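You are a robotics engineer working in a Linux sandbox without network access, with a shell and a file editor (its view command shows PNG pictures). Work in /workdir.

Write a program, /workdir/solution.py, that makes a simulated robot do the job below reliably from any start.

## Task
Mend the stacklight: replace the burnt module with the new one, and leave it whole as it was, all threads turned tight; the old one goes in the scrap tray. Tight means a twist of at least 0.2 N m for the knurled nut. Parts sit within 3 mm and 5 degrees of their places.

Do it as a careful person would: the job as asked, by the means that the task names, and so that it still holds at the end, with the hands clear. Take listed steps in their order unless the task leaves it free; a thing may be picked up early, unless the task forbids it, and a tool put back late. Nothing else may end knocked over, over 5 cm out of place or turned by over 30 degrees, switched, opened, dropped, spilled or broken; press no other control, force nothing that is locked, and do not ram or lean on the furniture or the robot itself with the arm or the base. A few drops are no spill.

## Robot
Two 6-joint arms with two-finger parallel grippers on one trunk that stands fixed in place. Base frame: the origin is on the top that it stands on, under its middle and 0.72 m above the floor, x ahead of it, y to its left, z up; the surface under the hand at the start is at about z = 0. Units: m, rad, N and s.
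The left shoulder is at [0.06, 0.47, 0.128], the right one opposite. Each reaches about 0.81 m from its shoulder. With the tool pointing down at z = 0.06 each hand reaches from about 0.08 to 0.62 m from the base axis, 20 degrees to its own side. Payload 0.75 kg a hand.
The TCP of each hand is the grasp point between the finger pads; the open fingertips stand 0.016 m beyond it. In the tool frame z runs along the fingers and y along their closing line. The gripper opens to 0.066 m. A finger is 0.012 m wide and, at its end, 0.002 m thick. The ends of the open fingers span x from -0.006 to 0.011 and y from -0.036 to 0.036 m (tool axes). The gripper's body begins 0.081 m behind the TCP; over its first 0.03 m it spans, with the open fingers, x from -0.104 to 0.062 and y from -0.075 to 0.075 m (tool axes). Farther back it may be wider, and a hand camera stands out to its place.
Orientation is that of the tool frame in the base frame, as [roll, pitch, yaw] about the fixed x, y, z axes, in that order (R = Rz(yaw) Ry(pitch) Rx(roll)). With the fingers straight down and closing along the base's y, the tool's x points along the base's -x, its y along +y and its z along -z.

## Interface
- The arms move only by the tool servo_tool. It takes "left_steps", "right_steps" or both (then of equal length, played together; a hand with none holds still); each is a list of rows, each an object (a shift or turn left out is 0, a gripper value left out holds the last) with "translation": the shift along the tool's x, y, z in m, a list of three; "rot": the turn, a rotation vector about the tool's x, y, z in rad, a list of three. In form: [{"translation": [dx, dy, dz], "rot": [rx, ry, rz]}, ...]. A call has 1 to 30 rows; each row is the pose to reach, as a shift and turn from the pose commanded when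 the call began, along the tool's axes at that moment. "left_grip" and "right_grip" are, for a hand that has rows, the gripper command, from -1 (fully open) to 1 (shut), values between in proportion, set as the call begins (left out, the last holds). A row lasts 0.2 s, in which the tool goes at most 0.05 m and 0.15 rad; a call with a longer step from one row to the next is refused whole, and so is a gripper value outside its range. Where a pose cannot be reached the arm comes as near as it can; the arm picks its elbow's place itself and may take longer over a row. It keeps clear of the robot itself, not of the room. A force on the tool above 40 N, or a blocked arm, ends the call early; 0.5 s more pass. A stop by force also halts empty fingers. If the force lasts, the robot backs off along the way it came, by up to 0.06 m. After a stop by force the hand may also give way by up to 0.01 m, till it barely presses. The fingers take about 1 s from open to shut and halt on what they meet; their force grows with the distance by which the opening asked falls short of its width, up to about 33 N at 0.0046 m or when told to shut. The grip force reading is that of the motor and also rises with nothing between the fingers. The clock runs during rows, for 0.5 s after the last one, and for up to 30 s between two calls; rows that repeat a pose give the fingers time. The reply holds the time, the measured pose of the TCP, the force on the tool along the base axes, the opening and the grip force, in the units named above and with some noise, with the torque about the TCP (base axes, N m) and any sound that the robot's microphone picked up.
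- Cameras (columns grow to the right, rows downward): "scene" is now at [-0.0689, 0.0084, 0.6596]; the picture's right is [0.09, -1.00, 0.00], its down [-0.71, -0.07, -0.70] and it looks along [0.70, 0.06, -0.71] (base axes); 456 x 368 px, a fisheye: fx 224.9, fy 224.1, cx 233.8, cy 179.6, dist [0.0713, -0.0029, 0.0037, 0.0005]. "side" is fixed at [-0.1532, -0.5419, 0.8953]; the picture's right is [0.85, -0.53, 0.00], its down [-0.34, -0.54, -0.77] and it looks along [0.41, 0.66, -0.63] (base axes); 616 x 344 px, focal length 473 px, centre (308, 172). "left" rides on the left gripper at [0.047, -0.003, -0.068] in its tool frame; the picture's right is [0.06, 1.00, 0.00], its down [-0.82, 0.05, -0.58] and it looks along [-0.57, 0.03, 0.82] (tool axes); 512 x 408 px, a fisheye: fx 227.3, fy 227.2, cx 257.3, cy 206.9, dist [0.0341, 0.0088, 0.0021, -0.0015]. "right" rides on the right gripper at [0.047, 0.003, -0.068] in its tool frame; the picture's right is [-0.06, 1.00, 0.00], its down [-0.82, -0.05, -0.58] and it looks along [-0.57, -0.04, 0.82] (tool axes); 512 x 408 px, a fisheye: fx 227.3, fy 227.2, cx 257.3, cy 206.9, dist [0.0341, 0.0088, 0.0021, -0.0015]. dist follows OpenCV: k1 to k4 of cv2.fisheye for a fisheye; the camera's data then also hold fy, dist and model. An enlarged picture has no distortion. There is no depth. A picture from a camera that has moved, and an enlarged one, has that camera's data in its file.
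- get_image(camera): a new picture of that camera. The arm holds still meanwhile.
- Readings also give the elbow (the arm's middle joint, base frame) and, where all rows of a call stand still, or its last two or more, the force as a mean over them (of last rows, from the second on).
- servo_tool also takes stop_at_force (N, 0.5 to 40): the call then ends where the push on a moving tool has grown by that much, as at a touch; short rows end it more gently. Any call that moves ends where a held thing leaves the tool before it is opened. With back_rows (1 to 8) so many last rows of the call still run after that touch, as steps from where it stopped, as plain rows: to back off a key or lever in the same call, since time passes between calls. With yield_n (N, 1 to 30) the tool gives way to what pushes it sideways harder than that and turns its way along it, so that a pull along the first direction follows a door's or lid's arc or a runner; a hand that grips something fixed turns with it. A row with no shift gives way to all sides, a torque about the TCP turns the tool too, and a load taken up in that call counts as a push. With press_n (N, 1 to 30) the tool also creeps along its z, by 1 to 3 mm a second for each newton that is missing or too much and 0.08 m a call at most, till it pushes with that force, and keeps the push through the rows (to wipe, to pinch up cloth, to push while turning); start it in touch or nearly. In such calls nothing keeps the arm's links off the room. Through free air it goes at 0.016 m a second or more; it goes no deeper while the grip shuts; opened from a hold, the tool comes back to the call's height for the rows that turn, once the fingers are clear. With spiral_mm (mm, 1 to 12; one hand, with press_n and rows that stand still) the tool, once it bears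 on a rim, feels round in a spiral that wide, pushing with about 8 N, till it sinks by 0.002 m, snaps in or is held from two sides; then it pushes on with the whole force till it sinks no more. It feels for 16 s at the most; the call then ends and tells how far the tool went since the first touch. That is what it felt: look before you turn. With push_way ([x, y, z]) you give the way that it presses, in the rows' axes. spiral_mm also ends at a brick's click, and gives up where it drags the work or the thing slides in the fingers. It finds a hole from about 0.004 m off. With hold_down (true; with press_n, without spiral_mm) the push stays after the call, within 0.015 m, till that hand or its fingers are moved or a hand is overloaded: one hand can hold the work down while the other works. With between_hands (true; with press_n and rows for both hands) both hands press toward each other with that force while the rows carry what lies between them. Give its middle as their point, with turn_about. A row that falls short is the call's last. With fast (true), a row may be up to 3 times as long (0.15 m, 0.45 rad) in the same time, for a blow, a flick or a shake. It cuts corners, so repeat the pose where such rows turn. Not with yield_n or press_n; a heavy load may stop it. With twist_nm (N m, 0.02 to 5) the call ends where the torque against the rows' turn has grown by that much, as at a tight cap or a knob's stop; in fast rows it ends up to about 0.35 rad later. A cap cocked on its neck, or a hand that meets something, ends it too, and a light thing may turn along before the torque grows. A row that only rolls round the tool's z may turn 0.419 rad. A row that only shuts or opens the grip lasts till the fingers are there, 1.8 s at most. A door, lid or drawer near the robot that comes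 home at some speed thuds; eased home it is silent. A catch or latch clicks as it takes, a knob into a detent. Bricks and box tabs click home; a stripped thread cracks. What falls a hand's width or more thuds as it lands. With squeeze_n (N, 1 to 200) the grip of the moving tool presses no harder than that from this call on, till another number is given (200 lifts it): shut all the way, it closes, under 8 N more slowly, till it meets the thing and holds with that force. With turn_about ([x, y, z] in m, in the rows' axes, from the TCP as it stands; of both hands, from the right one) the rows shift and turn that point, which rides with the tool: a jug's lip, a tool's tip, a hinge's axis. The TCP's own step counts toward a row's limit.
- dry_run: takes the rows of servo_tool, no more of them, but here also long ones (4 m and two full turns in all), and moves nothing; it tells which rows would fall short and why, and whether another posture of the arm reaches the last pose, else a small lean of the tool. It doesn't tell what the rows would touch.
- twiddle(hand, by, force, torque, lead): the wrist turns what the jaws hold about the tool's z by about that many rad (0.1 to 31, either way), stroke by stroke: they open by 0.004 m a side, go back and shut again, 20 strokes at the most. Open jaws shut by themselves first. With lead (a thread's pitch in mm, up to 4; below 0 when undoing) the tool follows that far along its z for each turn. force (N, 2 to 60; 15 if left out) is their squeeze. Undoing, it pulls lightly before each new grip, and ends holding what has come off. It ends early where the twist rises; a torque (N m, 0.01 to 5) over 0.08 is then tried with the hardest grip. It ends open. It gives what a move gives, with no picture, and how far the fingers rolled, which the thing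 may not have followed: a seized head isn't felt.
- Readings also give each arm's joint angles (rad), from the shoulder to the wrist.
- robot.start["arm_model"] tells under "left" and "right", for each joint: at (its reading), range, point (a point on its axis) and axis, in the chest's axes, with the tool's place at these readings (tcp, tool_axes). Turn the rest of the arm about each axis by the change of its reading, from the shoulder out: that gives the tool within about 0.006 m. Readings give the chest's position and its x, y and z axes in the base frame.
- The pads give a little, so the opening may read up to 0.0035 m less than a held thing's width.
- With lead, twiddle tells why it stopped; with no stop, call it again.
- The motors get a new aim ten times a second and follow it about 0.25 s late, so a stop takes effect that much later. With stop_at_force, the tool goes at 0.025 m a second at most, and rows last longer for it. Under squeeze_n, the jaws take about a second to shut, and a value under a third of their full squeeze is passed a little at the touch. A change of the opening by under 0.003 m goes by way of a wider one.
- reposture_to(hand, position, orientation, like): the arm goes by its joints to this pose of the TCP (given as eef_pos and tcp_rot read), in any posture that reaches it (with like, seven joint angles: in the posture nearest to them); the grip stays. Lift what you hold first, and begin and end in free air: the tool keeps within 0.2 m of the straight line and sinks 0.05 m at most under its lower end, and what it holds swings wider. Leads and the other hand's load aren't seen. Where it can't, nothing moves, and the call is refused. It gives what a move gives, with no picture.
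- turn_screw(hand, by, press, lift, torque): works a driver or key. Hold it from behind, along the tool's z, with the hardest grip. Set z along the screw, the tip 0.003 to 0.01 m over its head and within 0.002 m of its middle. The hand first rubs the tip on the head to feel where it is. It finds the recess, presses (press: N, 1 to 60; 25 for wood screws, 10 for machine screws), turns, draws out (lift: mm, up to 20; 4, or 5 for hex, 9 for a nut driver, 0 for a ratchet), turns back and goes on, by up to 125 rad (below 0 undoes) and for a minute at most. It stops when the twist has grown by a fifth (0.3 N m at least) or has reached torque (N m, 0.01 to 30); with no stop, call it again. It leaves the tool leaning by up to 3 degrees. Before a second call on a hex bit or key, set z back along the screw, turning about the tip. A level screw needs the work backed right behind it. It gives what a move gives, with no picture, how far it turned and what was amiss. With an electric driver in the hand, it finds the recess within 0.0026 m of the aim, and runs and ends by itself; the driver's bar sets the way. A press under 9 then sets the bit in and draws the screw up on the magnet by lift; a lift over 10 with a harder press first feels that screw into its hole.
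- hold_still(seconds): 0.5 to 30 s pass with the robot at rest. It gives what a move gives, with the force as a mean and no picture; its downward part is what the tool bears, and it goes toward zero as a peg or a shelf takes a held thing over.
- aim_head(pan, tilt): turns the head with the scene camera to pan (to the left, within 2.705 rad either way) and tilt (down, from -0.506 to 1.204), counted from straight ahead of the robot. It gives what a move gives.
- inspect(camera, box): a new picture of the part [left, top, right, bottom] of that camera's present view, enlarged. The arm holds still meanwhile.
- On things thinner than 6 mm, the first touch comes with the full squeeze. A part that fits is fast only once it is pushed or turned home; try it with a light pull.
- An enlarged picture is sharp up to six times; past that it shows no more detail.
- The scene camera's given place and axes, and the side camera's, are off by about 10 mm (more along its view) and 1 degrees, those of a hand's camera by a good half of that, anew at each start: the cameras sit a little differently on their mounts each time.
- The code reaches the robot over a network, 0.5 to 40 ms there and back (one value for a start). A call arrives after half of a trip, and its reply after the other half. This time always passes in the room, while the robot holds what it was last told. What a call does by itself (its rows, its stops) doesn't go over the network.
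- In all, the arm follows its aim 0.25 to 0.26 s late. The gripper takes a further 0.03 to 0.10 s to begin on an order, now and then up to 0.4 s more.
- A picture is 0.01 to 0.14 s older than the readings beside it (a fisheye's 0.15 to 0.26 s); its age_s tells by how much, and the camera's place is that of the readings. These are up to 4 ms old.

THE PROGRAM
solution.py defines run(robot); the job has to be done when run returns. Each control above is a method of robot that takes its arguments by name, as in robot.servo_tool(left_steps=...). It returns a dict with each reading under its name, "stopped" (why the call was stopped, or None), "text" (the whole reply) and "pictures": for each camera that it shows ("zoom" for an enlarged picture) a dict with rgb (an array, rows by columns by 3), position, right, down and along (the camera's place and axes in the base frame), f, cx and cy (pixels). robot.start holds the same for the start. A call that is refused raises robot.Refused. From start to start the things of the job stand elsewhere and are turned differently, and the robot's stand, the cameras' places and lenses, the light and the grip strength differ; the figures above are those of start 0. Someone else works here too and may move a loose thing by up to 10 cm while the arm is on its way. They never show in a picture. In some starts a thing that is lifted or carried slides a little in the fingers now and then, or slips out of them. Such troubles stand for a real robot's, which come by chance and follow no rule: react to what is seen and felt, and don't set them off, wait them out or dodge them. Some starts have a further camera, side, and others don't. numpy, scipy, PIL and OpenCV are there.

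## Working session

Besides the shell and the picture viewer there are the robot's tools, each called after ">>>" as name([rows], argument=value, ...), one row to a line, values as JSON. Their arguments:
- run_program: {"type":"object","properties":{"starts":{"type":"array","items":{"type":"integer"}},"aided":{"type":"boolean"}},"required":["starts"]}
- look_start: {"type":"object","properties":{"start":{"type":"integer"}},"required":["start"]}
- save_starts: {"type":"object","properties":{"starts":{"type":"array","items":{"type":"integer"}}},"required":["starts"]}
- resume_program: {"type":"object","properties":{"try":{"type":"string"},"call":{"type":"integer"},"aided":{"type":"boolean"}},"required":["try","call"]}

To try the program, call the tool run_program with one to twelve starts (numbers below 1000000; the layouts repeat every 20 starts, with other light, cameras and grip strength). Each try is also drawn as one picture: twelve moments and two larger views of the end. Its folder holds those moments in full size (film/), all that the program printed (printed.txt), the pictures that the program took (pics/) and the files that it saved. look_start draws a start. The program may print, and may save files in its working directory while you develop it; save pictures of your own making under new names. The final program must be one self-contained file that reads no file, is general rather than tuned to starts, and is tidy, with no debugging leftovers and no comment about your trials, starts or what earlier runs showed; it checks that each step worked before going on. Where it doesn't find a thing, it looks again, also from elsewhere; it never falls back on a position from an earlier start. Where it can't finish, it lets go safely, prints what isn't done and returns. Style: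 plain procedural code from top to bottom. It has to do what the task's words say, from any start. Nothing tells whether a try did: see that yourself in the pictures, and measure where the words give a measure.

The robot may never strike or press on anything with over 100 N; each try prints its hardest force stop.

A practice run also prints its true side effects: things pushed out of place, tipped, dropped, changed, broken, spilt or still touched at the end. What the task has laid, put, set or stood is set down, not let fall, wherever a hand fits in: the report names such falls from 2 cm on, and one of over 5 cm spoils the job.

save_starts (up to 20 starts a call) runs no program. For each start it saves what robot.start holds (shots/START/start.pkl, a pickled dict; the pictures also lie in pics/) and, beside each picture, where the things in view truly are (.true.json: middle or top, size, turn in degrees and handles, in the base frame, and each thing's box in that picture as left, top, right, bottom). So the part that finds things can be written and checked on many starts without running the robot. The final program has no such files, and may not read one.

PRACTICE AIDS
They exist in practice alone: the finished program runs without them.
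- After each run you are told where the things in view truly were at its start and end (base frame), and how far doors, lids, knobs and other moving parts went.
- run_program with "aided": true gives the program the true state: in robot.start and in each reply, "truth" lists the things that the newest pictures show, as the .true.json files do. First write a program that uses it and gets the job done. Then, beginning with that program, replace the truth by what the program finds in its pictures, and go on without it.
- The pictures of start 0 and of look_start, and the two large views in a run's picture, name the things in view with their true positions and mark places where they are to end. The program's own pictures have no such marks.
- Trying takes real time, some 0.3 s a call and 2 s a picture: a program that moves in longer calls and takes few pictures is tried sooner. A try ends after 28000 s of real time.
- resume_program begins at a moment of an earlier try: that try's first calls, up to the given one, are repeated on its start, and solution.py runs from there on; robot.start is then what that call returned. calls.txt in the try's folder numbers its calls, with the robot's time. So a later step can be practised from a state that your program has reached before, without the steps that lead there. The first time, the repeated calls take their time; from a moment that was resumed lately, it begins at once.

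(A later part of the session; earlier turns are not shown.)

View /tmp/a.png

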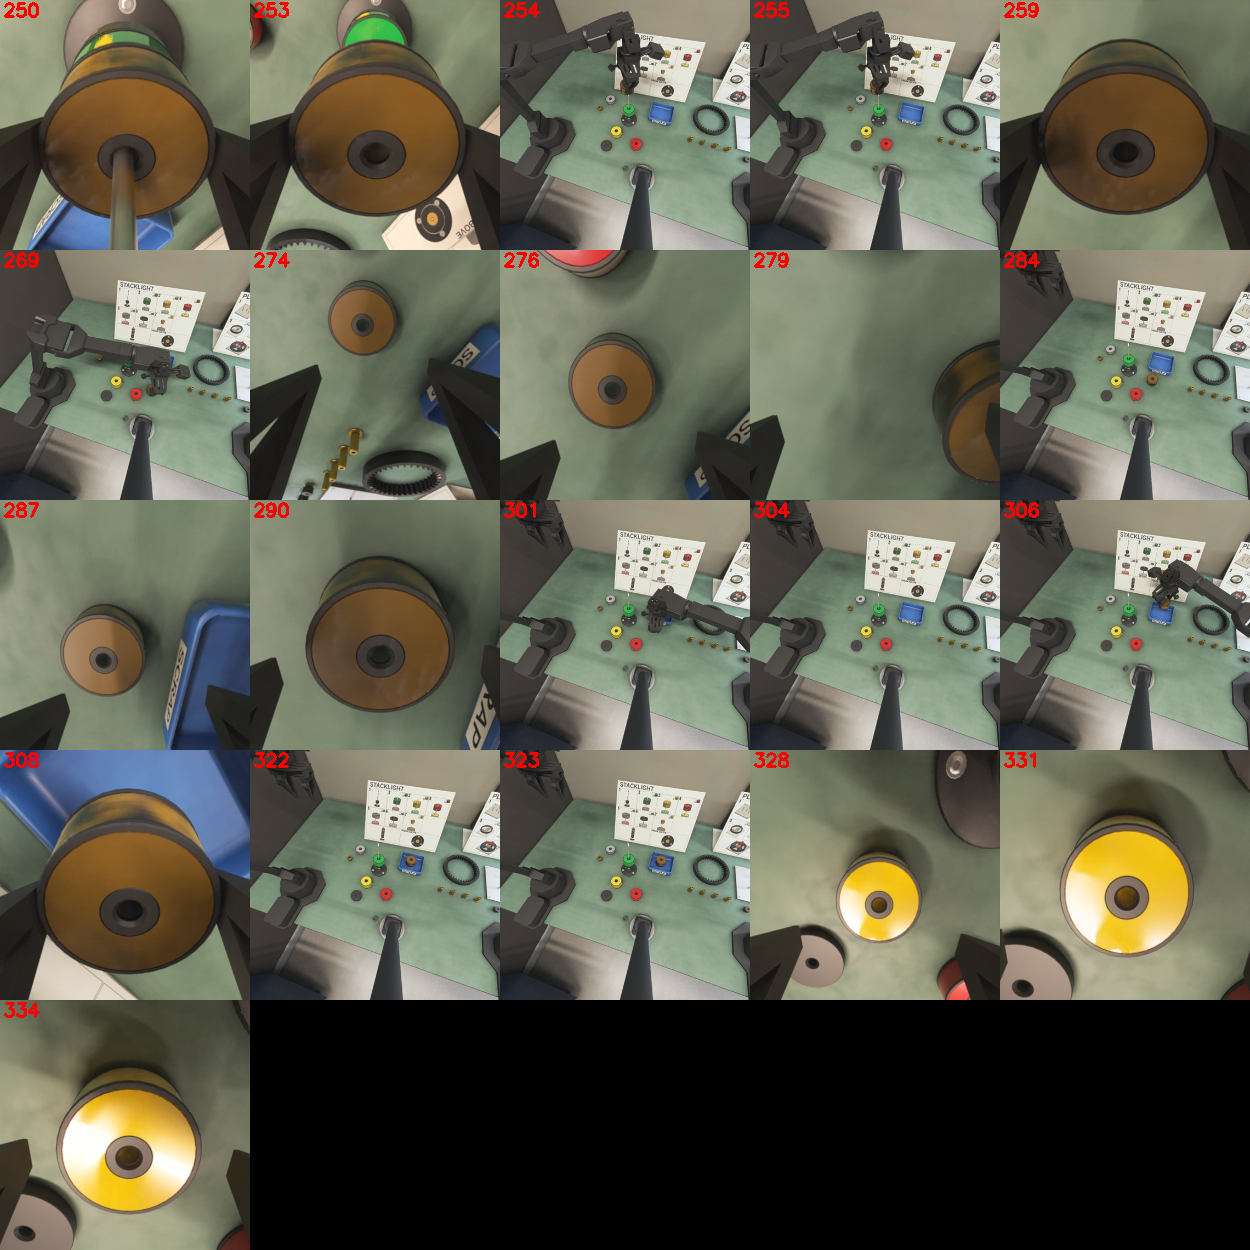

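View /tmp/b.png

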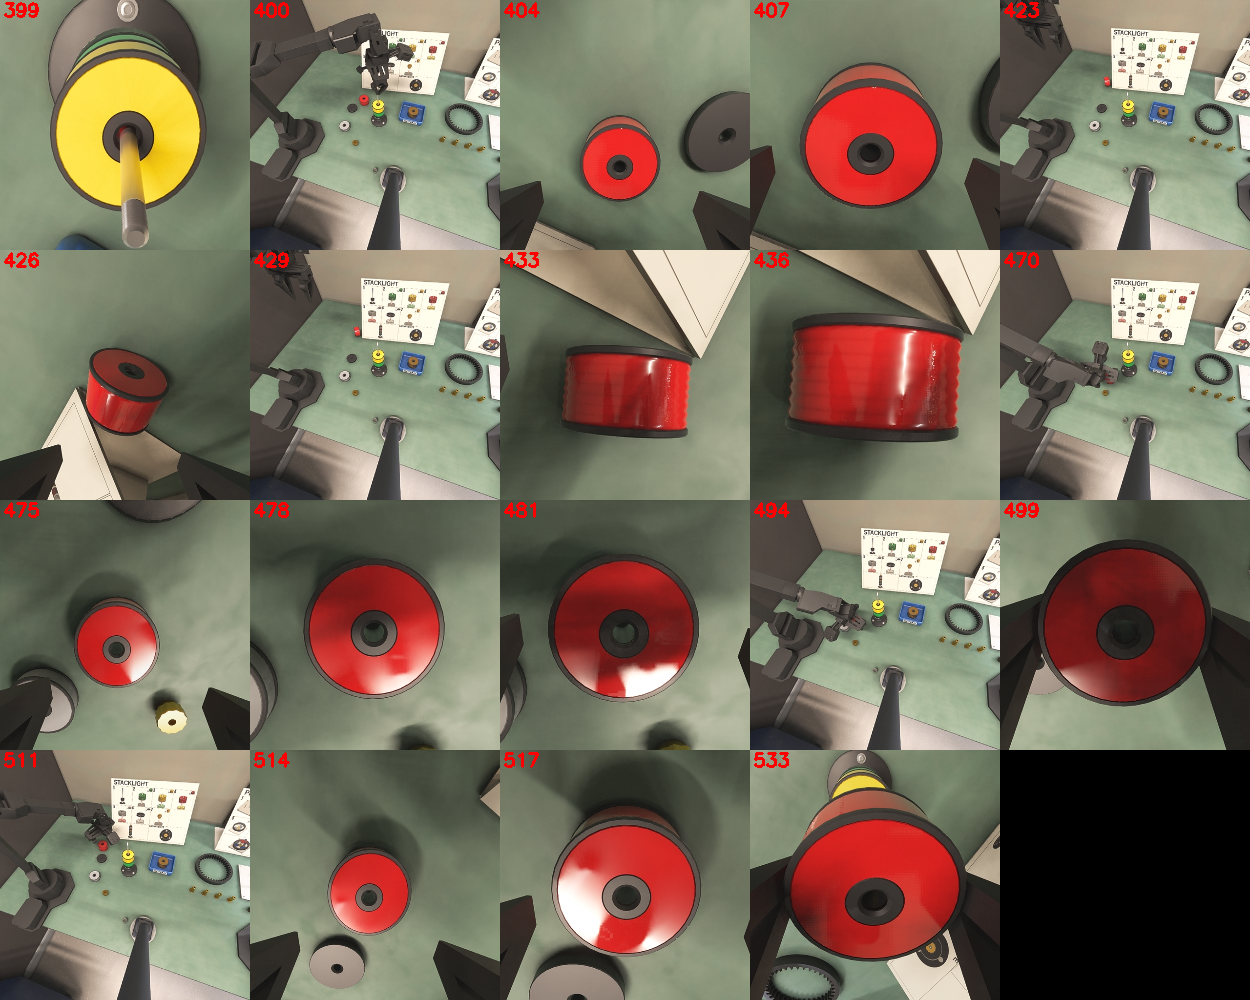

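>>> run_program(starts=[310,311,312,313,314,315,316,317,318,319])

```text
start 310: the program ran to its end; ended at 696 s after 592 calls; force stops 0; side effects: none; picture: runs/054_start310/film.png
truly, at the start (base frame, m): green module middle [0.316, 0.14, 0.086], turned -90.0 degrees; new module middle [0.266, 0.197, 0.016], turned -20.0 degrees; red module middle [0.316, 0.14, 0.15], turned -90.0 degrees; buzzer module middle [0.316, 0.14, 0.177], turned -90.0 degrees; stacklight cover middle [0.316, 0.14, 0.193], turned -90.0 degrees; knurled nut middle [0.316, 0.14, 0.21], turned -90.0 degrees; burnt module middle [0.316, 0.14, 0.118], turned -90.0 degrees; scrap tray top [0.292, -0.009, 0.004], turned -49.0 degrees; thumb nut middle [0.266, -0.43, 0.011], turned -90.0 degrees; flanged bush middle [0.291, -0.348, 0.018], turned -90.0 degrees; flanged bush middle [0.291, -0.292, 0.018], turned -90.0 degrees; flanged bush middle [0.291, -0.236, 0.018], turned -90.0 degrees; ring gear middle [0.436, -0.27, 0.012], turned -90.0 degrees; flanged bush middle [0.291, -0.18, 0.018], turned -90.0 degrees; gear set leaflet middle [0.665, -0.49, 0.133], turned -90.0 degrees; stacklight leaflet middle [0.594, 0.132, 0.133], turned -111.0 degrees
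truly, at the end (base frame, m): green module middle [0.317, 0.14, 0.086], turned -90.0 degrees; new module middle [0.316, 0.141, 0.118], turned -13.0 degrees; red module middle [0.316, 0.141, 0.15], turned -104.0 degrees; buzzer module middle [0.316, 0.141, 0.177], turned -89.0 degrees; stacklight cover middle [0.316, 0.141, 0.193], turned -94.0 degrees; knurled nut middle [0.316, 0.14, 0.21], turned 62.0 degrees; burnt module middle [0.297, -0.003, 0.02], turned -93.0 degrees; scrap tray top [0.292, -0.009, 0.004], turned -49.0 degrees; thumb nut middle [0.266, -0.43, 0.011], turned -90.0 degrees; flanged bush middle [0.291, -0.348, 0.018], turned -90.0 degrees; flanged bush middle [0.291, -0.292, 0.018], turned -90.0 degrees; flanged bush middle [0.291, -0.236, 0.018], turned -90.0 degrees; ring gear middle [0.436, -0.27, 0.012], turned -90.0 degrees; flanged bush middle [0.291, -0.18, 0.018], turned -90.0 degrees; gear set leaflet middle [0.665, -0.49, 0.133], turned -90.0 degrees
The stacklight is mended. Its nut is turned to 0.41 N m.

start 311: the program ran to its end; ended at 782 s after 642 calls; force stops 0; side effects: none; picture: runs/054_start311/film.png
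truly, at the start (base frame, m): green module middle [0.266, 0.14, 0.086], turned -90.0 degrees; new module middle [0.404, 0.161, 0.016], turned 88.0 degrees; red module middle [0.266, 0.14, 0.15], turned -90.0 degrees; buzzer module middle [0.266, 0.14, 0.177], turned -90.0 degrees; stacklight cover middle [0.266, 0.14, 0.193], turned -90.0 degrees; knurled nut middle [0.266, 0.14, 0.21], turned -90.0 degrees; burnt module middle [0.266, 0.14, 0.118], turned -90.0 degrees; scrap tray top [0.341, -0.015, 0.004], turned -90.0 degrees; thumb nut middle [0.216, -0.43, 0.011], turned -90.0 degrees; flanged bush middle [0.241, -0.348, 0.018], turned -90.0 degrees; flanged bush middle [0.241, -0.292, 0.018], turned -90.0 degrees; ring gear middle [0.386, -0.27, 0.012], turned -90.0 degrees; gear set leaflet middle [0.615, -0.49, 0.133], turned -90.0 degrees; flanged bush middle [0.241, -0.236, 0.018], turned -90.0 degrees; flanged bush middle [0.241, -0.18, 0.018], turned -90.0 degrees
truly, at the end (base frame, m): green module middle [0.266, 0.14, 0.086], turned -90.0 degrees; new module middle [0.267, 0.14, 0.118], turned 39.0 degrees; red module middle [0.266, 0.141, 0.15], turned -97.0 degrees; buzzer module middle [0.266, 0.141, 0.177], turned -90.0 degrees; stacklight cover middle [0.267, 0.141, 0.193], turned -90.0 degrees; knurled nut middle [0.266, 0.14, 0.21], turned 107.0 degrees; burnt module middle [0.35, -0.021, 0.02], turned -139.0 degrees; scrap tray top [0.341, -0.015, 0.004], turned -90.0 degrees; thumb nut middle [0.216, -0.43, 0.011], turned -90.0 degrees; flanged bush middle [0.241, -0.348, 0.018], turned -90.0 degrees; flanged bush middle [0.241, -0.292, 0.018], turned -90.0 degrees; ring gear middle [0.386, -0.27, 0.012], turned -90.0 degrees; flanged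 bush middle [0.241, -0.236, 0.018], turned -90.0 degrees; gear set leaflet middle [0.615, -0.49, 0.133], turned -90.0 degrees; flanged bush middle [0.241, -0.18, 0.018], turned -90.0 degrees
Setback: the burnt module is no longer under the hand.
The stacklight is mended. Its nut is turned to 0.37 N m.

start 312: the program ran to its end; ended at 743 s after 635 calls; force stops 0; side effects: none; picture: runs/054_start312/film.png
truly, at the start (base frame, m): green module middle [0.266, 0.14, 0.086], turned -90.0 degrees; new module middle [0.17, 0.109, 0.016], turned -1.0 degrees; red module middle [0.266, 0.14, 0.15], turned -90.0 degrees; buzzer module middle [0.266, 0.14, 0.177], turned -90.0 degrees; stacklight cover middle [0.266, 0.14, 0.193], turned -90.0 degrees; knurled nut middle [0.266, 0.14, 0.21], turned -90.0 degrees; burnt module middle [0.266, 0.14, 0.118], turned -90.0 degrees; scrap tray top [0.341, -0.015, 0.004], turned -90.0 degrees; thumb nut middle [0.216, -0.43, 0.011], turned -90.0 degrees; flanged bush middle [0.241, -0.348, 0.018], turned -90.0 degrees; flanged bush middle [0.241, -0.292, 0.018], turned -90.0 degrees; ring gear middle [0.386, -0.27, 0.012], turned -90.0 degrees; gear set leaflet middle [0.615, -0.49, 0.133], turned -90.0 degrees; flanged bush middle [0.241, -0.236, 0.018], turned -90.0 degrees; flanged bush middle [0.241, -0.18, 0.018], turned -90.0 degrees; scrap tray middle [0.341, -0.015, 0.018], turned -90.0 degrees
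truly, at the end (base frame, m): green module middle [0.266, 0.14, 0.086], turned -90.0 degrees; new module middle [0.266, 0.141, 0.118], turned -106.0 degrees; red module middle [0.265, 0.14, 0.15], turned -89.0 degrees; buzzer module middle [0.266, 0.14, 0.177], turned -87.0 degrees; stacklight cover middle [0.265, 0.141, 0.193], turned -75.0 degrees; knurled nut middle [0.266, 0.14, 0.21], turned 72.0 degrees; burnt module middle [0.336, -0.008, 0.02], turned 9.0 degrees; scrap tray top [0.341, -0.015, 0.004], turned -90.0 degrees; thumb nut middle [0.216, -0.43, 0.011], turned -90.0 degrees; flanged bush middle [0.241, -0.348, 0.018], turned -90.0 degrees; flanged bush middle [0.241, -0.292, 0.018], turned -90.0 degrees; ring gear middle [0.386, -0.27, 0.012], turned -90.0 degrees; flanged bush middle [0.241, -0.236, 0.018], turned -90.0 degrees; gear set leaflet middle [0.615, -0.49, 0.133], turned -90.0 degrees; flanged bush middle [0.241, -0.18, 0.018], turned -90.0 degrees
The stacklight is mended. Its nut is turned to 0.41 N m.

start 313: the program ran to its end; ended at 745 s after 632 calls; force stops 0; side effects: none; picture: runs/054_start313/film.png
truly, at the start (base frame, m): green module middle [0.316, 0.14, 0.086], turned -90.0 degrees; new module middle [0.265, 0.065, 0.016], turned -127.0 degrees; red module middle [0.316, 0.14, 0.15], turned -90.0 degrees; buzzer module middle [0.316, 0.14, 0.177], turned -90.0 degrees; stacklight cover middle [0.316, 0.14, 0.193], turned -90.0 degrees; knurled nut middle [0.316, 0.14, 0.21], turned -90.0 degrees; burnt module middle [0.316, 0.14, 0.118], turned -90.0 degrees; scrap tray top [0.391, -0.015, 0.004], turned -90.0 degrees; thumb nut middle [0.266, -0.43, 0.011], turned -90.0 degrees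; flanged bush middle [0.291, -0.348, 0.018], turned -90.0 degrees; flanged bush middle [0.291, -0.292, 0.018], turned -90.0 degrees; flanged bush middle [0.291, -0.236, 0.018], turned -90.0 degrees; ring gear middle [0.436, -0.27, 0.012], turned -90.0 degrees; stacklight leaflet middle [0.578, 0.109, 0.133], turned -87.0 degrees; flanged bush middle [0.291, -0.18, 0.018], turned -90.0 degrees; gear set leaflet middle [0.665, -0.49, 0.133], turned -90.0 degrees
truly, at the end (base frame, m): green module middle [0.316, 0.14, 0.086], turned -90.0 degrees; new module middle [0.315, 0.139, 0.118], turned -76.0 degrees; red module middle [0.315, 0.139, 0.15], turned -117.0 degrees; buzzer module middle [0.316, 0.139, 0.177], turned -89.0 degrees; stacklight cover middle [0.316, 0.139, 0.193], turned -88.0 degrees; knurled nut middle [0.316, 0.14, 0.21], turned 94.0 degrees; burnt module middle [0.394, -0.017, 0.02], turned 7.0 degrees; scrap tray top [0.391, -0.015, 0.004], turned -90.0 degrees; thumb nut middle [0.266, -0.43, 0.011], turned -90.0 degrees; flanged bush middle [0.291, -0.348, 0.018], turned -90.0 degrees; flanged bush middle [0.291, -0.292, 0.018], turned -90.0 degrees; flanged bush middle [0.291, -0.236, 0.018], turned -90.0 degrees; ring gear middle [0.436, -0.27, 0.012], turned -90.0 degrees; flanged bush middle [0.291, -0.18, 0.018], turned -90.0 degrees; gear set leaflet middle [0.665, -0.49, 0.133], turned -90.0 degrees
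The stacklight is mended. Its nut is turned to 0.39 N m.

start 314: the program ran to its end; ended at 792 s after 659 calls; force stops 0; side effects: none; picture: runs/054_start314/film.png
truly, at the start (base frame, m): green module middle [0.266, 0.14, 0.086], turned -90.0 degrees; new module middle [0.206, 0.08, 0.016], turned 126.0 degrees; red module middle [0.266, 0.14, 0.15], turned -90.0 degrees; buzzer module middle [0.266, 0.14, 0.177], turned -90.0 degrees; stacklight cover middle [0.266, 0.14, 0.193], turned -90.0 degrees; knurled nut middle [0.266, 0.14, 0.21], turned -90.0 degrees; burnt module middle [0.266, 0.14, 0.118], turned -90.0 degrees; scrap tray top [0.341, -0.015, 0.004], turned -90.0 degrees; thumb nut middle [0.216, -0.43, 0.011], turned -90.0 degrees; flanged bush middle [0.241, -0.348, 0.018], turned -90.0 degrees; flanged bush middle [0.241, -0.292, 0.018], turned -90.0 degrees; stacklight leaflet middle [0.544, 0.246, 0.133], turned -98.0 degrees; ring gear middle [0.386, -0.27, 0.012], turned -90.0 degrees; gear set leaflet middle [0.615, -0.49, 0.133], turned -90.0 degrees; flanged bush middle [0.241, -0.236, 0.018], turned -90.0 degrees; flanged bush middle [0.241, -0.18, 0.018], turned -90.0 degrees
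truly, at the end (base frame, m): green module middle [0.266, 0.14, 0.086], turned -90.0 degrees; new module middle [0.266, 0.141, 0.118], turned -70.0 degrees; red module middle [0.266, 0.141, 0.15], turned -105.0 degrees; buzzer module middle [0.266, 0.141, 0.177], turned -103.0 degrees; stacklight cover middle [0.267, 0.14, 0.193], turned -90.0 degrees; knurled nut middle [0.266, 0.14, 0.21], turned 177.0 degrees; burnt module middle [0.343, -0.002, 0.02], turned 9.0 degrees; scrap tray top [0.341, -0.015, 0.004], turned -90.0 degrees; thumb nut middle [0.216, -0.43, 0.011], turned -90.0 degrees; flanged bush middle [0.241, -0.348, 0.018], turned -90.0 degrees; flanged bush middle [0.241, -0.292, 0.018], turned -90.0 degrees; ring gear middle [0.386, -0.27, 0.012], turned -90.0 degrees; flanged bush middle [0.241, -0.236, 0.018], turned -90.0 degrees; gear set leaflet middle [0.615, -0.49, 0.133], turned -90.0 degrees; stacklight leaflet middle [0.544, 0.246, 0.133], turned -98.0 degrees; flanged bush middle [0.241, -0.18, 0.018], turned -90.0 degrees
Setback: the new module left the fingers.
The stacklight is mended. Its nut is turned to 0.38 N m.

start 315: the program ran to its end; ended at 712 s after 627 calls; force stops 0; side effects: none; picture: runs/054_start315/film.png
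truly, at the start (base frame, m): green module middle [0.266, 0.19, 0.086], turned -90.0 degrees; new module middle [0.198, 0.198, 0.016], turned -143.0 degrees; red module middle [0.266, 0.19, 0.15], turned -90.0 degrees; buzzer module middle [0.266, 0.19, 0.177], turned -90.0 degrees; stacklight cover middle [0.266, 0.19, 0.193], turned -90.0 degrees; knurled nut middle [0.266, 0.19, 0.21], turned -90.0 degrees; burnt module middle [0.266, 0.19, 0.118], turned -90.0 degrees; scrap tray top [0.325, 0.077, 0.004], turned 4.0 degrees; thumb nut middle [0.216, -0.38, 0.011], turned -90.0 degrees; flanged bush middle [0.241, -0.298, 0.018], turned -90.0 degrees; flanged bush middle [0.241, -0.242, 0.018], turned -90.0 degrees; gear set leaflet middle [0.615, -0.44, 0.133], turned -90.0 degrees; stacklight leaflet middle [0.52, 0.129, 0.133], turned -90.0 degrees; ring gear middle [0.386, -0.22, 0.012], turned -90.0 degrees; scrap tray middle [0.325, 0.077, 0.018], turned 4.0 degrees; flanged bush middle [0.241, -0.186, 0.018], turned -90.0 degrees
truly, at the end (base frame, m): green module middle [0.265, 0.19, 0.086], turned -90.0 degrees; new module middle [0.265, 0.19, 0.118], turned -14.0 degrees; red module middle [0.265, 0.19, 0.15], turned -114.0 degrees; buzzer module middle [0.265, 0.19, 0.177], turned -90.0 degrees; stacklight cover middle [0.265, 0.19, 0.193], turned -88.0 degrees; knurled nut middle [0.266, 0.19, 0.21], turned 55.0 degrees; burnt module middle [0.331, 0.078, 0.02], turned -85.0 degrees; scrap tray top [0.325, 0.077, 0.004], turned 4.0 degrees; thumb nut middle [0.216, -0.38, 0.011], turned -90.0 degrees; flanged bush middle [0.241, -0.298, 0.018], turned -90.0 degrees; flanged bush middle [0.241, -0.242, 0.018], turned -90.0 degrees; gear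 set leaflet middle [0.615, -0.44, 0.133], turned -90.0 degrees; ring gear middle [0.386, -0.22, 0.012], turned -90.0 degrees; flanged bush middle [0.241, -0.186, 0.018], turned -90.0 degrees; stacklight leaflet middle [0.52, 0.129, 0.133], turned -90.0 degrees
Setback: the fingers hold the cover too high or too low.
Setback: the red module is no longer under the hand.
The stacklight is mended. Its nut is turned to 0.36 N m.

start 316: the program ran to its end; ended at 715 s after 598 calls; force stops 0; side effects: none; picture: runs/054_start316/film.png
truly, at the start (base frame, m): green module middle [0.316, 0.14, 0.086], turned -90.0 degrees; new module middle [0.225, -0.056, 0.016], turned 43.0 degrees; red module middle [0.316, 0.14, 0.15], turned -90.0 degrees; buzzer module middle [0.316, 0.14, 0.177], turned -90.0 degrees; stacklight cover middle [0.316, 0.14, 0.193], turned -90.0 degrees; knurled nut middle [0.316, 0.14, 0.21], turned -90.0 degrees; burnt module middle [0.316, 0.14, 0.118], turned -90.0 degrees; scrap tray top [0.391, -0.015, 0.004], turned -90.0 degrees; thumb nut middle [0.266, -0.43, 0.011], turned -90.0 degrees; flanged bush middle [0.291, -0.348, 0.018], turned -90.0 degrees; flanged bush middle [0.291, -0.292, 0.018], turned -90.0 degrees; flanged bush middle [0.291, -0.236, 0.018], turned -90.0 degrees; ring gear middle [0.436, -0.27, 0.012], turned -90.0 degrees; stacklight leaflet middle [0.584, 0.131, 0.133], turned -93.0 degrees; flanged bush middle [0.291, -0.18, 0.018], turned -90.0 degrees; gear set leaflet middle [0.665, -0.49, 0.133], turned -90.0 degrees
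truly, at the end (base frame, m): green module middle [0.316, 0.14, 0.086], turned -90.0 degrees; new module middle [0.316, 0.14, 0.118], turned 54.0 degrees; red module middle [0.316, 0.141, 0.15], turned -136.0 degrees; buzzer module middle [0.316, 0.141, 0.177], turned -93.0 degrees; stacklight cover middle [0.316, 0.141, 0.193], turned -90.0 degrees; knurled nut middle [0.316, 0.14, 0.21], turned 165.0 degrees; burnt module middle [0.406, -0.001, 0.02], turned 19.0 degrees; scrap tray top [0.391, -0.015, 0.004], turned -90.0 degrees; thumb nut middle [0.266, -0.43, 0.011], turned -90.0 degrees; flanged bush middle [0.291, -0.348, 0.018], turned -90.0 degrees; flanged bush middle [0.291, -0.292, 0.018], turned -90.0 degrees; flanged bush middle [0.291, -0.236, 0.018], turned -90.0 degrees; ring gear middle [0.436, -0.27, 0.012], turned -90.0 degrees; flanged bush middle [0.291, -0.18, 0.018], turned -90.0 degrees; gear set leaflet middle [0.665, -0.49, 0.133], turned -90.0 degrees
The stacklight is mended. Its nut is turned to 0.37 N m.

start 317: the program ran to its end; ended at 892 s after 719 calls; force stops 0; side effects: none; picture: runs/054_start317/film.png
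truly, at the start (base frame, m): green module middle [0.266, 0.14, 0.086], turned -90.0 degrees; new module middle [0.164, 0.092, 0.016], turned -70.0 degrees; red module middle [0.266, 0.14, 0.15], turned -90.0 degrees; buzzer module middle [0.266, 0.14, 0.177], turned -90.0 degrees; stacklight cover middle [0.266, 0.14, 0.193], turned -90.0 degrees; knurled nut middle [0.266, 0.14, 0.21], turned -90.0 degrees; burnt module middle [0.266, 0.14, 0.118], turned -90.0 degrees; scrap tray top [0.341, -0.015, 0.004], turned -90.0 degrees; thumb nut middle [0.216, -0.43, 0.011], turned -90.0 degrees; flanged bush middle [0.241, -0.348, 0.018], turned -90.0 degrees; flanged bush middle [0.241, -0.292, 0.018], turned -90.0 degrees; ring gear middle [0.386, -0.27, 0.012], turned -90.0 degrees; flanged bush middle [0.241, -0.236, 0.018], turned -90.0 degrees; gear set leaflet middle [0.615, -0.49, 0.133], turned -90.0 degrees; stacklight leaflet middle [0.554, 0.146, 0.133], turned -103.0 degrees; flanged bush middle [0.241, -0.18, 0.018], turned -90.0 degrees
truly, at the end (base frame, m): green module middle [0.266, 0.14, 0.086], turned -90.0 degrees; new module middle [0.266, 0.139, 0.118], turned 16.0 degrees; red module middle [0.267, 0.14, 0.15], turned -74.0 degrees; buzzer module middle [0.266, 0.139, 0.177], turned -105.0 degrees; stacklight cover middle [0.267, 0.139, 0.193], turned -90.0 degrees; knurled nut middle [0.266, 0.14, 0.21], turned 154.0 degrees; burnt module middle [0.34, -0.026, 0.02], turned 34.0 degrees; scrap tray top [0.341, -0.015, 0.004], turned -90.0 degrees; thumb nut middle [0.216, -0.43, 0.011], turned -90.0 degrees; flanged bush middle [0.241, -0.348, 0.018], turned -90.0 degrees; flanged bush middle [0.241, -0.292, 0.018], turned -90.0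 degrees; ring gear middle [0.386, -0.27, 0.012], turned -90.0 degrees; flanged bush middle [0.241, -0.236, 0.018], turned -90.0 degrees; gear set leaflet middle [0.615, -0.49, 0.133], turned -90.0 degrees; flanged bush middle [0.241, -0.18, 0.018], turned -90.0 degrees
Setback: the nut left the fingers.
The stacklight is mended. Its nut is turned to 0.39 N m.

start 318: the program ran to its end; ended at 707 s after 603 calls; force stops 0; side effects: none; picture: runs/054_start318/film.png
truly, at the start (base frame, m): green module middle [0.266, 0.14, 0.086], turned -90.0 degrees; new module middle [0.131, 0.017, 0.016], turned -179.0 degrees; red module middle [0.266, 0.14, 0.15], turned -90.0 degrees; buzzer module middle [0.266, 0.14, 0.177], turned -90.0 degrees; stacklight cover middle [0.266, 0.14, 0.193], turned -90.0 degrees; knurled nut middle [0.266, 0.14, 0.21], turned -90.0 degrees; burnt module middle [0.266, 0.14, 0.118], turned -90.0 degrees; scrap tray top [0.341, -0.015, 0.004], turned -90.0 degrees; thumb nut middle [0.216, -0.43, 0.011], turned -90.0 degrees; flanged bush middle [0.241, -0.348, 0.018], turned -90.0 degrees; flanged bush middle [0.241, -0.292, 0.018], turned -90.0 degrees; ring gear middle [0.386, -0.27, 0.012], turned -90.0 degrees; gear set leaflet middle [0.615, -0.49, 0.133], turned -90.0 degrees; flanged bush middle [0.241, -0.236, 0.018], turned -90.0 degrees; stacklight leaflet middle [0.562, 0.245, 0.133], turned -89.0 degrees; flanged bush middle [0.241, -0.18, 0.018], turned -90.0 degrees
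truly, at the end (base frame, m): green module middle [0.266, 0.14, 0.086], turned -90.0 degrees; new module middle [0.266, 0.139, 0.118], turned 128.0 degrees; red module middle [0.265, 0.14, 0.15], turned -104.0 degrees; buzzer module middle [0.266, 0.139, 0.177], turned -90.0 degrees; stacklight cover middle [0.266, 0.139, 0.193], turned -91.0 degrees; knurled nut middle [0.266, 0.14, 0.21], turned 134.0 degrees; burnt module middle [0.336, -0.011, 0.02], turned 20.0 degrees; scrap tray top [0.341, -0.015, 0.004], turned -90.0 degrees; thumb nut middle [0.216, -0.43, 0.011], turned -90.0 degrees; flanged bush middle [0.241, -0.348, 0.018], turned -90.0 degrees; flanged bush middle [0.241, -0.292, 0.018], turned -90.0 degrees; ring gear middle [0.386, -0.27, 0.012], turned -90.0 degrees; flanged bush middle [0.241, -0.236, 0.018], turned -90.0 degrees; gear set leaflet middle [0.615, -0.49, 0.133], turned -90.0 degrees; stacklight leaflet middle [0.562, 0.245, 0.133], turned -89.0 degrees; flanged bush middle [0.241, -0.18, 0.018], turned -90.0 degrees
The stacklight is mended. Its nut is turned to 0.39 N m.

start 319: the program ran to its end; ended at 796 s after 626 calls; force stops 0; side effects: none; picture: runs/054_start319/film.png
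truly, at the start (base frame, m): green module middle [0.266, 0.19, 0.086], turned -90.0 degrees; new module middle [0.181, -0.028, 0.016], turned -177.0 degrees; red module middle [0.266, 0.19, 0.15], turned -90.0 degrees; buzzer module middle [0.266, 0.19, 0.177], turned -90.0 degrees; stacklight cover middle [0.266, 0.19, 0.193], turned -90.0 degrees; knurled nut middle [0.266, 0.19, 0.21], turned -90.0 degrees; burnt module middle [0.266, 0.19, 0.118], turned -90.0 degrees; scrap tray top [0.341, 0.035, 0.004], turned -90.0 degrees; thumb nut middle [0.216, -0.38, 0.011], turned -90.0 degrees; flanged bush middle [0.241, -0.298, 0.018], turned -90.0 degrees; flanged bush middle [0.241, -0.242, 0.018], turned -90.0 degrees; gear set leaflet middle [0.615, -0.44, 0.133], turned -90.0 degrees; ring gear middle [0.386, -0.22, 0.012], turned -90.0 degrees; stacklight leaflet middle [0.558, 0.304, 0.133], turned -78.0 degrees; flanged bush middle [0.241, -0.186, 0.018], turned -90.0 degrees
truly, at the end (base frame, m): green module middle [0.266, 0.19, 0.086], turned -90.0 degrees; new module middle [0.266, 0.19, 0.118], turned -161.0 degrees; red module middle [0.265, 0.19, 0.15], turned -106.0 degrees; buzzer module middle [0.265, 0.19, 0.177], turned -82.0 degrees; stacklight cover middle [0.265, 0.19, 0.193], turned -90.0 degrees; knurled nut middle [0.266, 0.19, 0.21], turned 140.0 degrees; burnt module middle [0.345, 0.039, 0.02], turned -85.0 degrees; scrap tray top [0.341, 0.035, 0.004], turned -90.0 degrees; thumb nut middle [0.216, -0.38, 0.011], turned -90.0 degrees; flanged bush middle [0.241, -0.298, 0.018], turned -90.0 degrees; stacklight leaflet middle [0.558, 0.304, 0.133], turned -78.0 degrees; flanged bush middle [0.241, -0.242, 0.018], turned -90.0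 degrees; gear set leaflet middle [0.615, -0.44, 0.133], turned -90.0 degrees; ring gear middle [0.386, -0.22, 0.012], turned -90.0 degrees; flanged bush middle [0.241, -0.186, 0.018], turned -90.0 degrees
Setback: the nut is no longer under the hand.
Setback: the nut left the fingers.
The stacklight is mended. Its nut is turned to 0.37 N m.
```

```bash
cd /workdir && ls runs/054_start319/film | tr '\n' ' '; python3 - <<'P'
import cv2,glob,numpy as np
ims=[]
for d in sorted(glob.glob('runs/05[34]_start3*')):
    f=cv2.imread(d+'/film.png'); im=cv2.resize(f[400:600,990:1250],(320,246),interpolation=cv2.INTER_CUBIC)
    cv2.putText(im,d[-3:],(3,236),0,0.7,(0,0,255),2); ims.append(im)
cv2.imwrite('/tmp/a.png',np.vstack([np.hstack(ims[i:i+5]) for i in range(0,20,5)]))
P
for s in 053_start300 053_start301 054_start314 054_start317 054_start319; do echo; echo $s; ls runs/$s/pics/*.png | sed 's/.*\///;s/_.*//' | tr '\n' ' '; done
```

```text
00_0s.png 01_36s.png 02_57s.png 03_94s.png 04_137s.png 05_196s.png 06_244s.png 07_337s.png 08_469s.png 09_613s.png 10_680s.png 11_796s.png 
053_start300
000 000 000 000 004 006 010 012 015 018 020 024 026 030 033 046 054 063 072 081 090 097 107 109 113 128 131 141 144 145 149 163 166 179 183 184 187 202 205 219 222 223 227 241 244 256 262 265 268 280 283 284 285 289 300 305 307 310 322 325 327 329 345 348 352 353 356 359 371 398 399 402 405 410 413 416 429 432 444 447 451 465 491 492 495 498 511 537 538 541 544 554 579 580 583 587 601 620 623 626 642 652 663 673 684 694 704 718 732 
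053_start301
000 000 000 000 004 006 010 012 015 018 021 024 026 030 033 047 056 064 073 080 088 096 104 107 111 125 128 139 143 144 147 163 166 179 182 183 187 200 203 216 219 220 223 236 240 251 258 261 264 276 279 280 282 284 297 298 302 305 315 320 333 337 340 351 378 379 382 385 400 427 428 431 434 447 474 475 478 481 492 518 519 524 528 540 559 562 565 579 589 599 609 619 629 639 655 668 
054_start314
000 000 000 000 004 006 010 012 015 018 020 024 026 030 033 046 055 062 071 080 088 097 107 110 113 128 132 140 144 145 148 163 166 179 182 183 187 202 206 218 222 223 226 240 243 254 257 258 259 263 274 279 281 284 296 299 301 303 317 318 323 326 339 342 345 356 360 374 378 381 394 424 425 428 431 447 473 474 478 481 496 521 522 525 528 538 562 563 566 570 583 601 604 607 622 632 642 651 661 670 680 690 710 
054_start317
000 000 000 000 004 006 010 012 015 018 020 024 026 030 033 049 058 067 075 084 091 100 110 112 116 131 134 144 147 148 152 166 169 181 185 186 189 203 207 219 223 224 227 241 244 255 258 259 260 264 276 281 283 286 298 301 303 305 321 322 327 330 343 368 369 372 375 389 415 416 419 422 436 462 463 466 469 480 506 507 511 515 529 533 536 539 542 577 582 587 591 594 630 634 639 652 670 673 677 692 702 713 723 734 744 753 772 
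054_start319
000 000 000 000 004 006 010 012 015 018 021 024 026 030 033 048 057 066 074 083 092 100 110 112 116 130 133 144 147 148 152 166 169 181 184 185 189 203 206 220 223 224 227 241 245 256 260 261 263 265 278 279 282 286 299 329 330 333 336 350 378 379 383 386 399 425 426 430 433 443 468 469 473 478 483 488 492 501 507 511 515 525 530 538 541 546 560 580 583 586 600 612 621 632 642 652 662 677 
```

View /tmp/a.png

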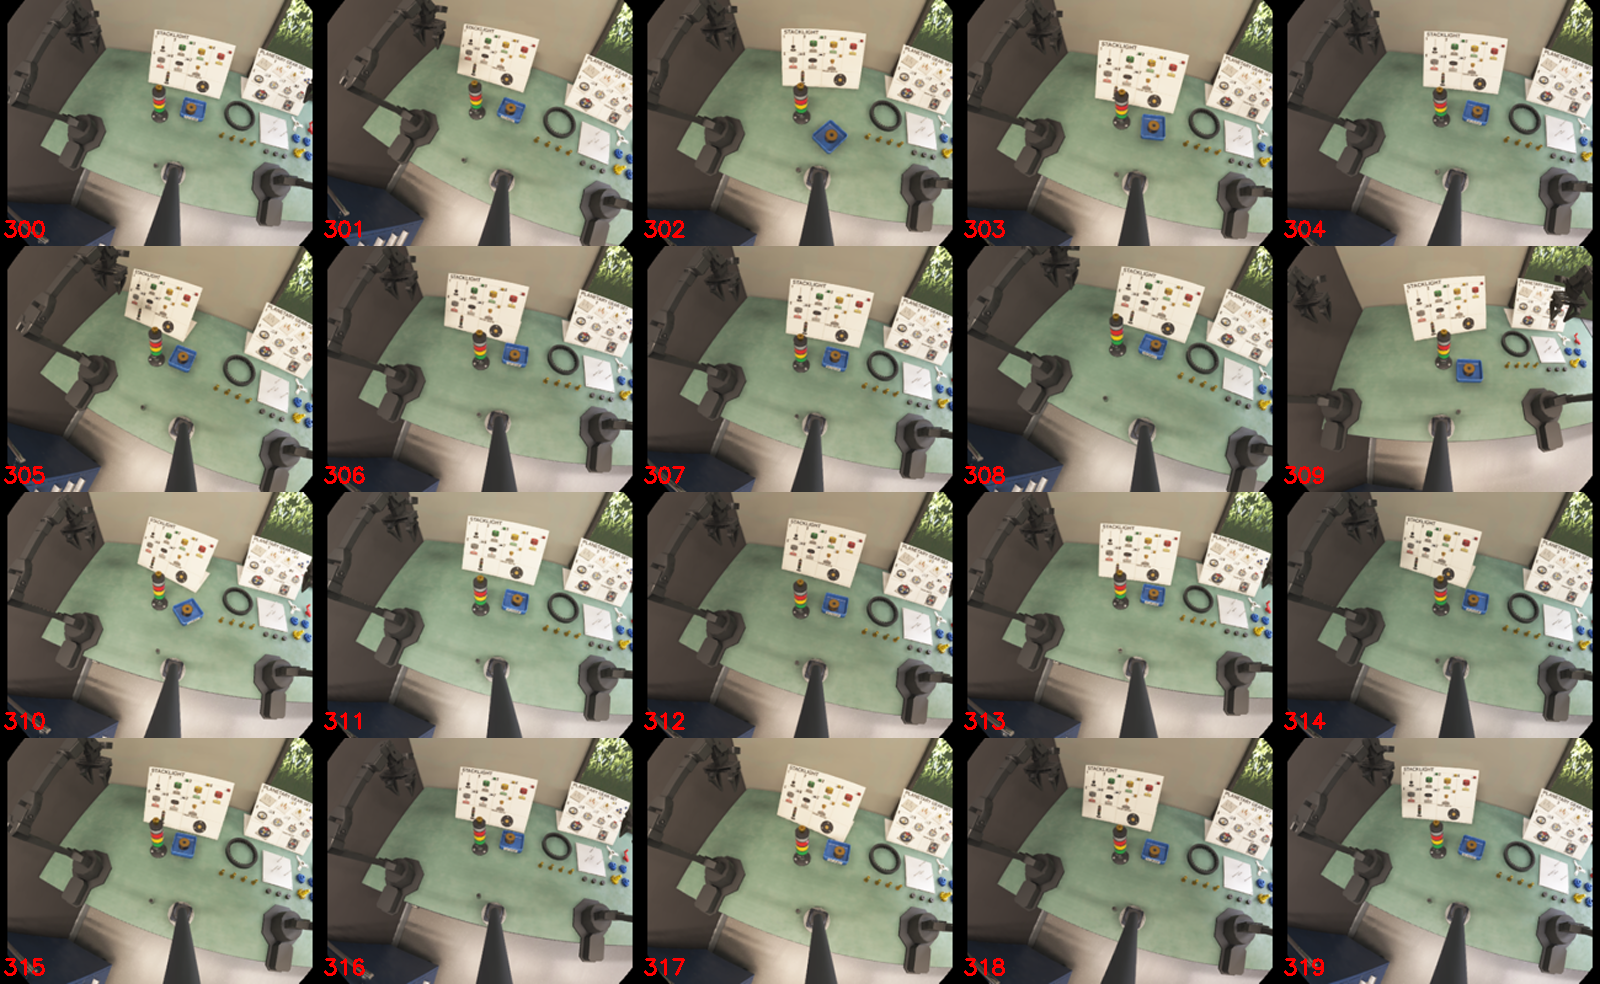

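```bash
cd /workdir && python3 - <<'P'
import cv2,glob,numpy as np
rows=[]
for run,ns in (('053_start300',[244,256,262,265,268,280,283]),('053_start301',[240,251,258,261,264,276,279]),('054_start314',[323,326,339,342,345,356,360]),('054_start317',[511,515,529,533,536,539,542]),('054_start319',[483,488,492,501,507,511,515])):
    ims=[]
    for n in ns:
        im=cv2.resize(cv2.imread(glob.glob(f'runs/{run}/pics/{n:03d}_*.png')[0]),(220,220)); cv2.putText(im,f'{run[-3:]}:{n}',(3,16),0,0.55,(0,0,255),2); ims.append(im)
    rows.append(np.hstack(ims))
cv2.imwrite('/tmp/a.png',np.vstack(rows))
P
cmp src.py solution.py && cmp solution.py runs/054_start319/solution.py && echo identical; grep -nE "open\(|pickle|truth|import " solution.py; grep -nE "print\(" solution.py
```

```text
identical
5:from contextlib import suppress
6:from itertools import chain, islice, product
7:from types import SimpleNamespace as Record
9:import cv2
10:import numpy as np
11:from scipy.ndimage import maximum_filter
12:from scipy.optimize import least_squares
13:from scipy.spatial.transform import Rotation
1645:            print(f"Setback: {setback}.")
1676:        print(f"Stopped: {trouble}. Nothing of the job is done.")
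1682:        print(f"The stacklight is mended. Its nut is turned to {job.twist:.2f} N m.")
1684:        print(f"Stopped: {trouble}. Not done: {'; '.join(TO_DO[goal].format(name) for name, goal in steps)}.")
```

View /tmp/a.png

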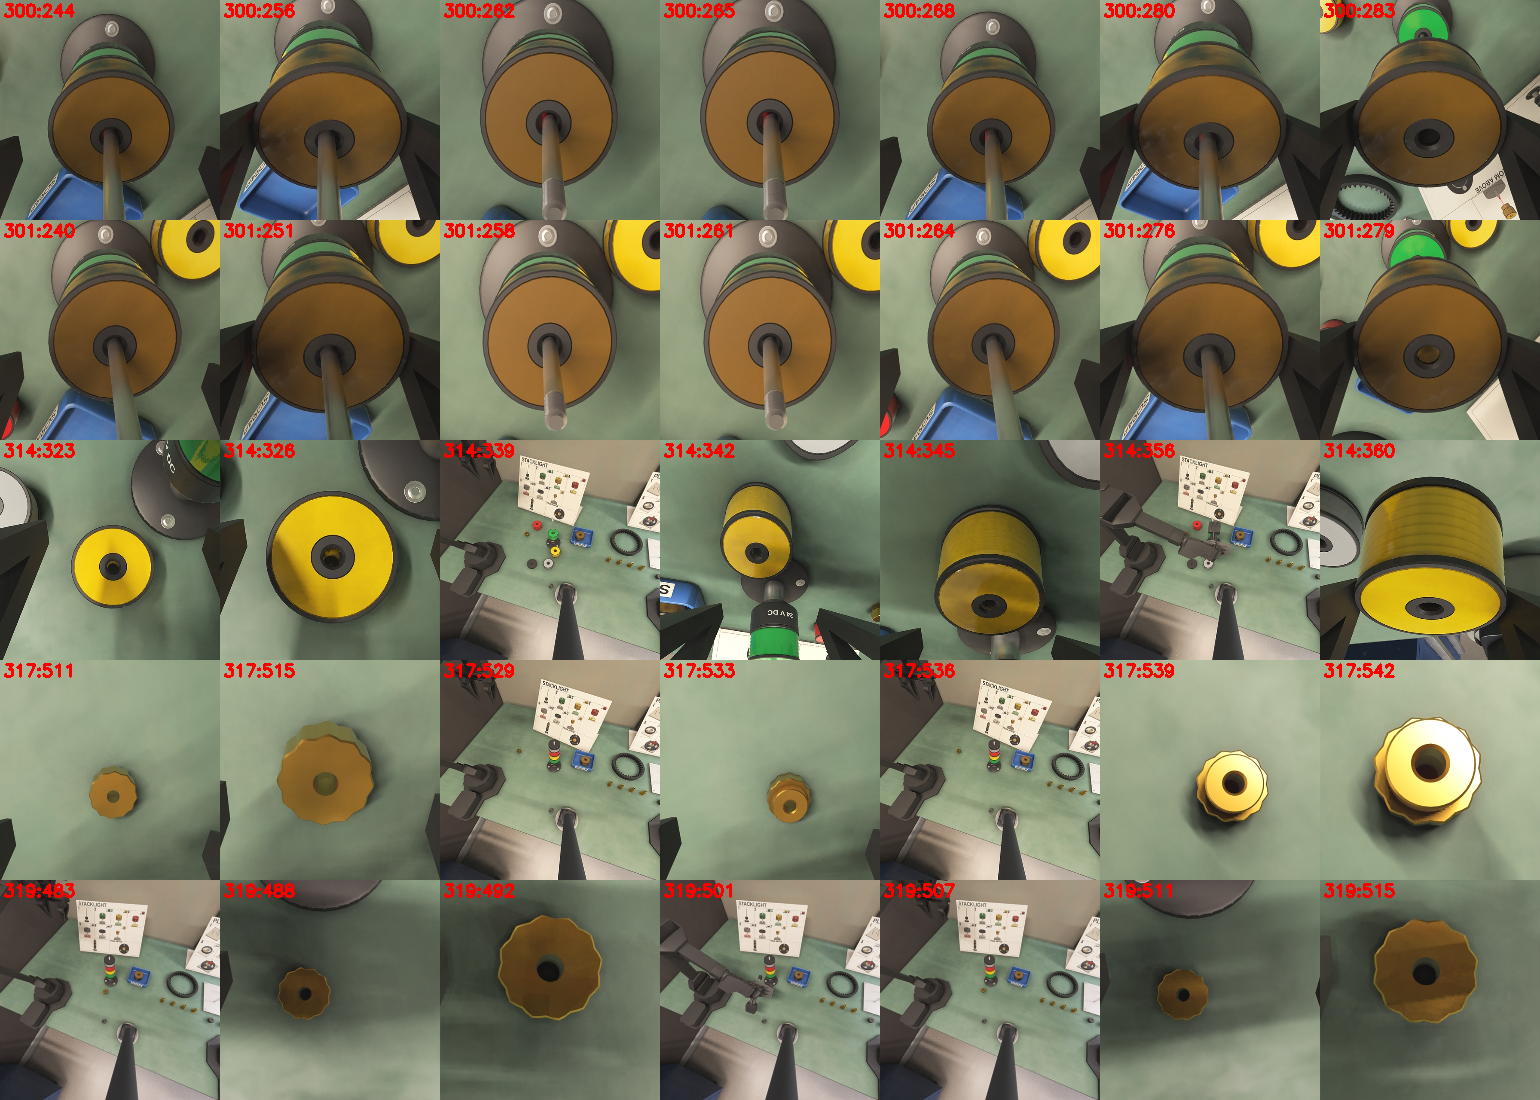

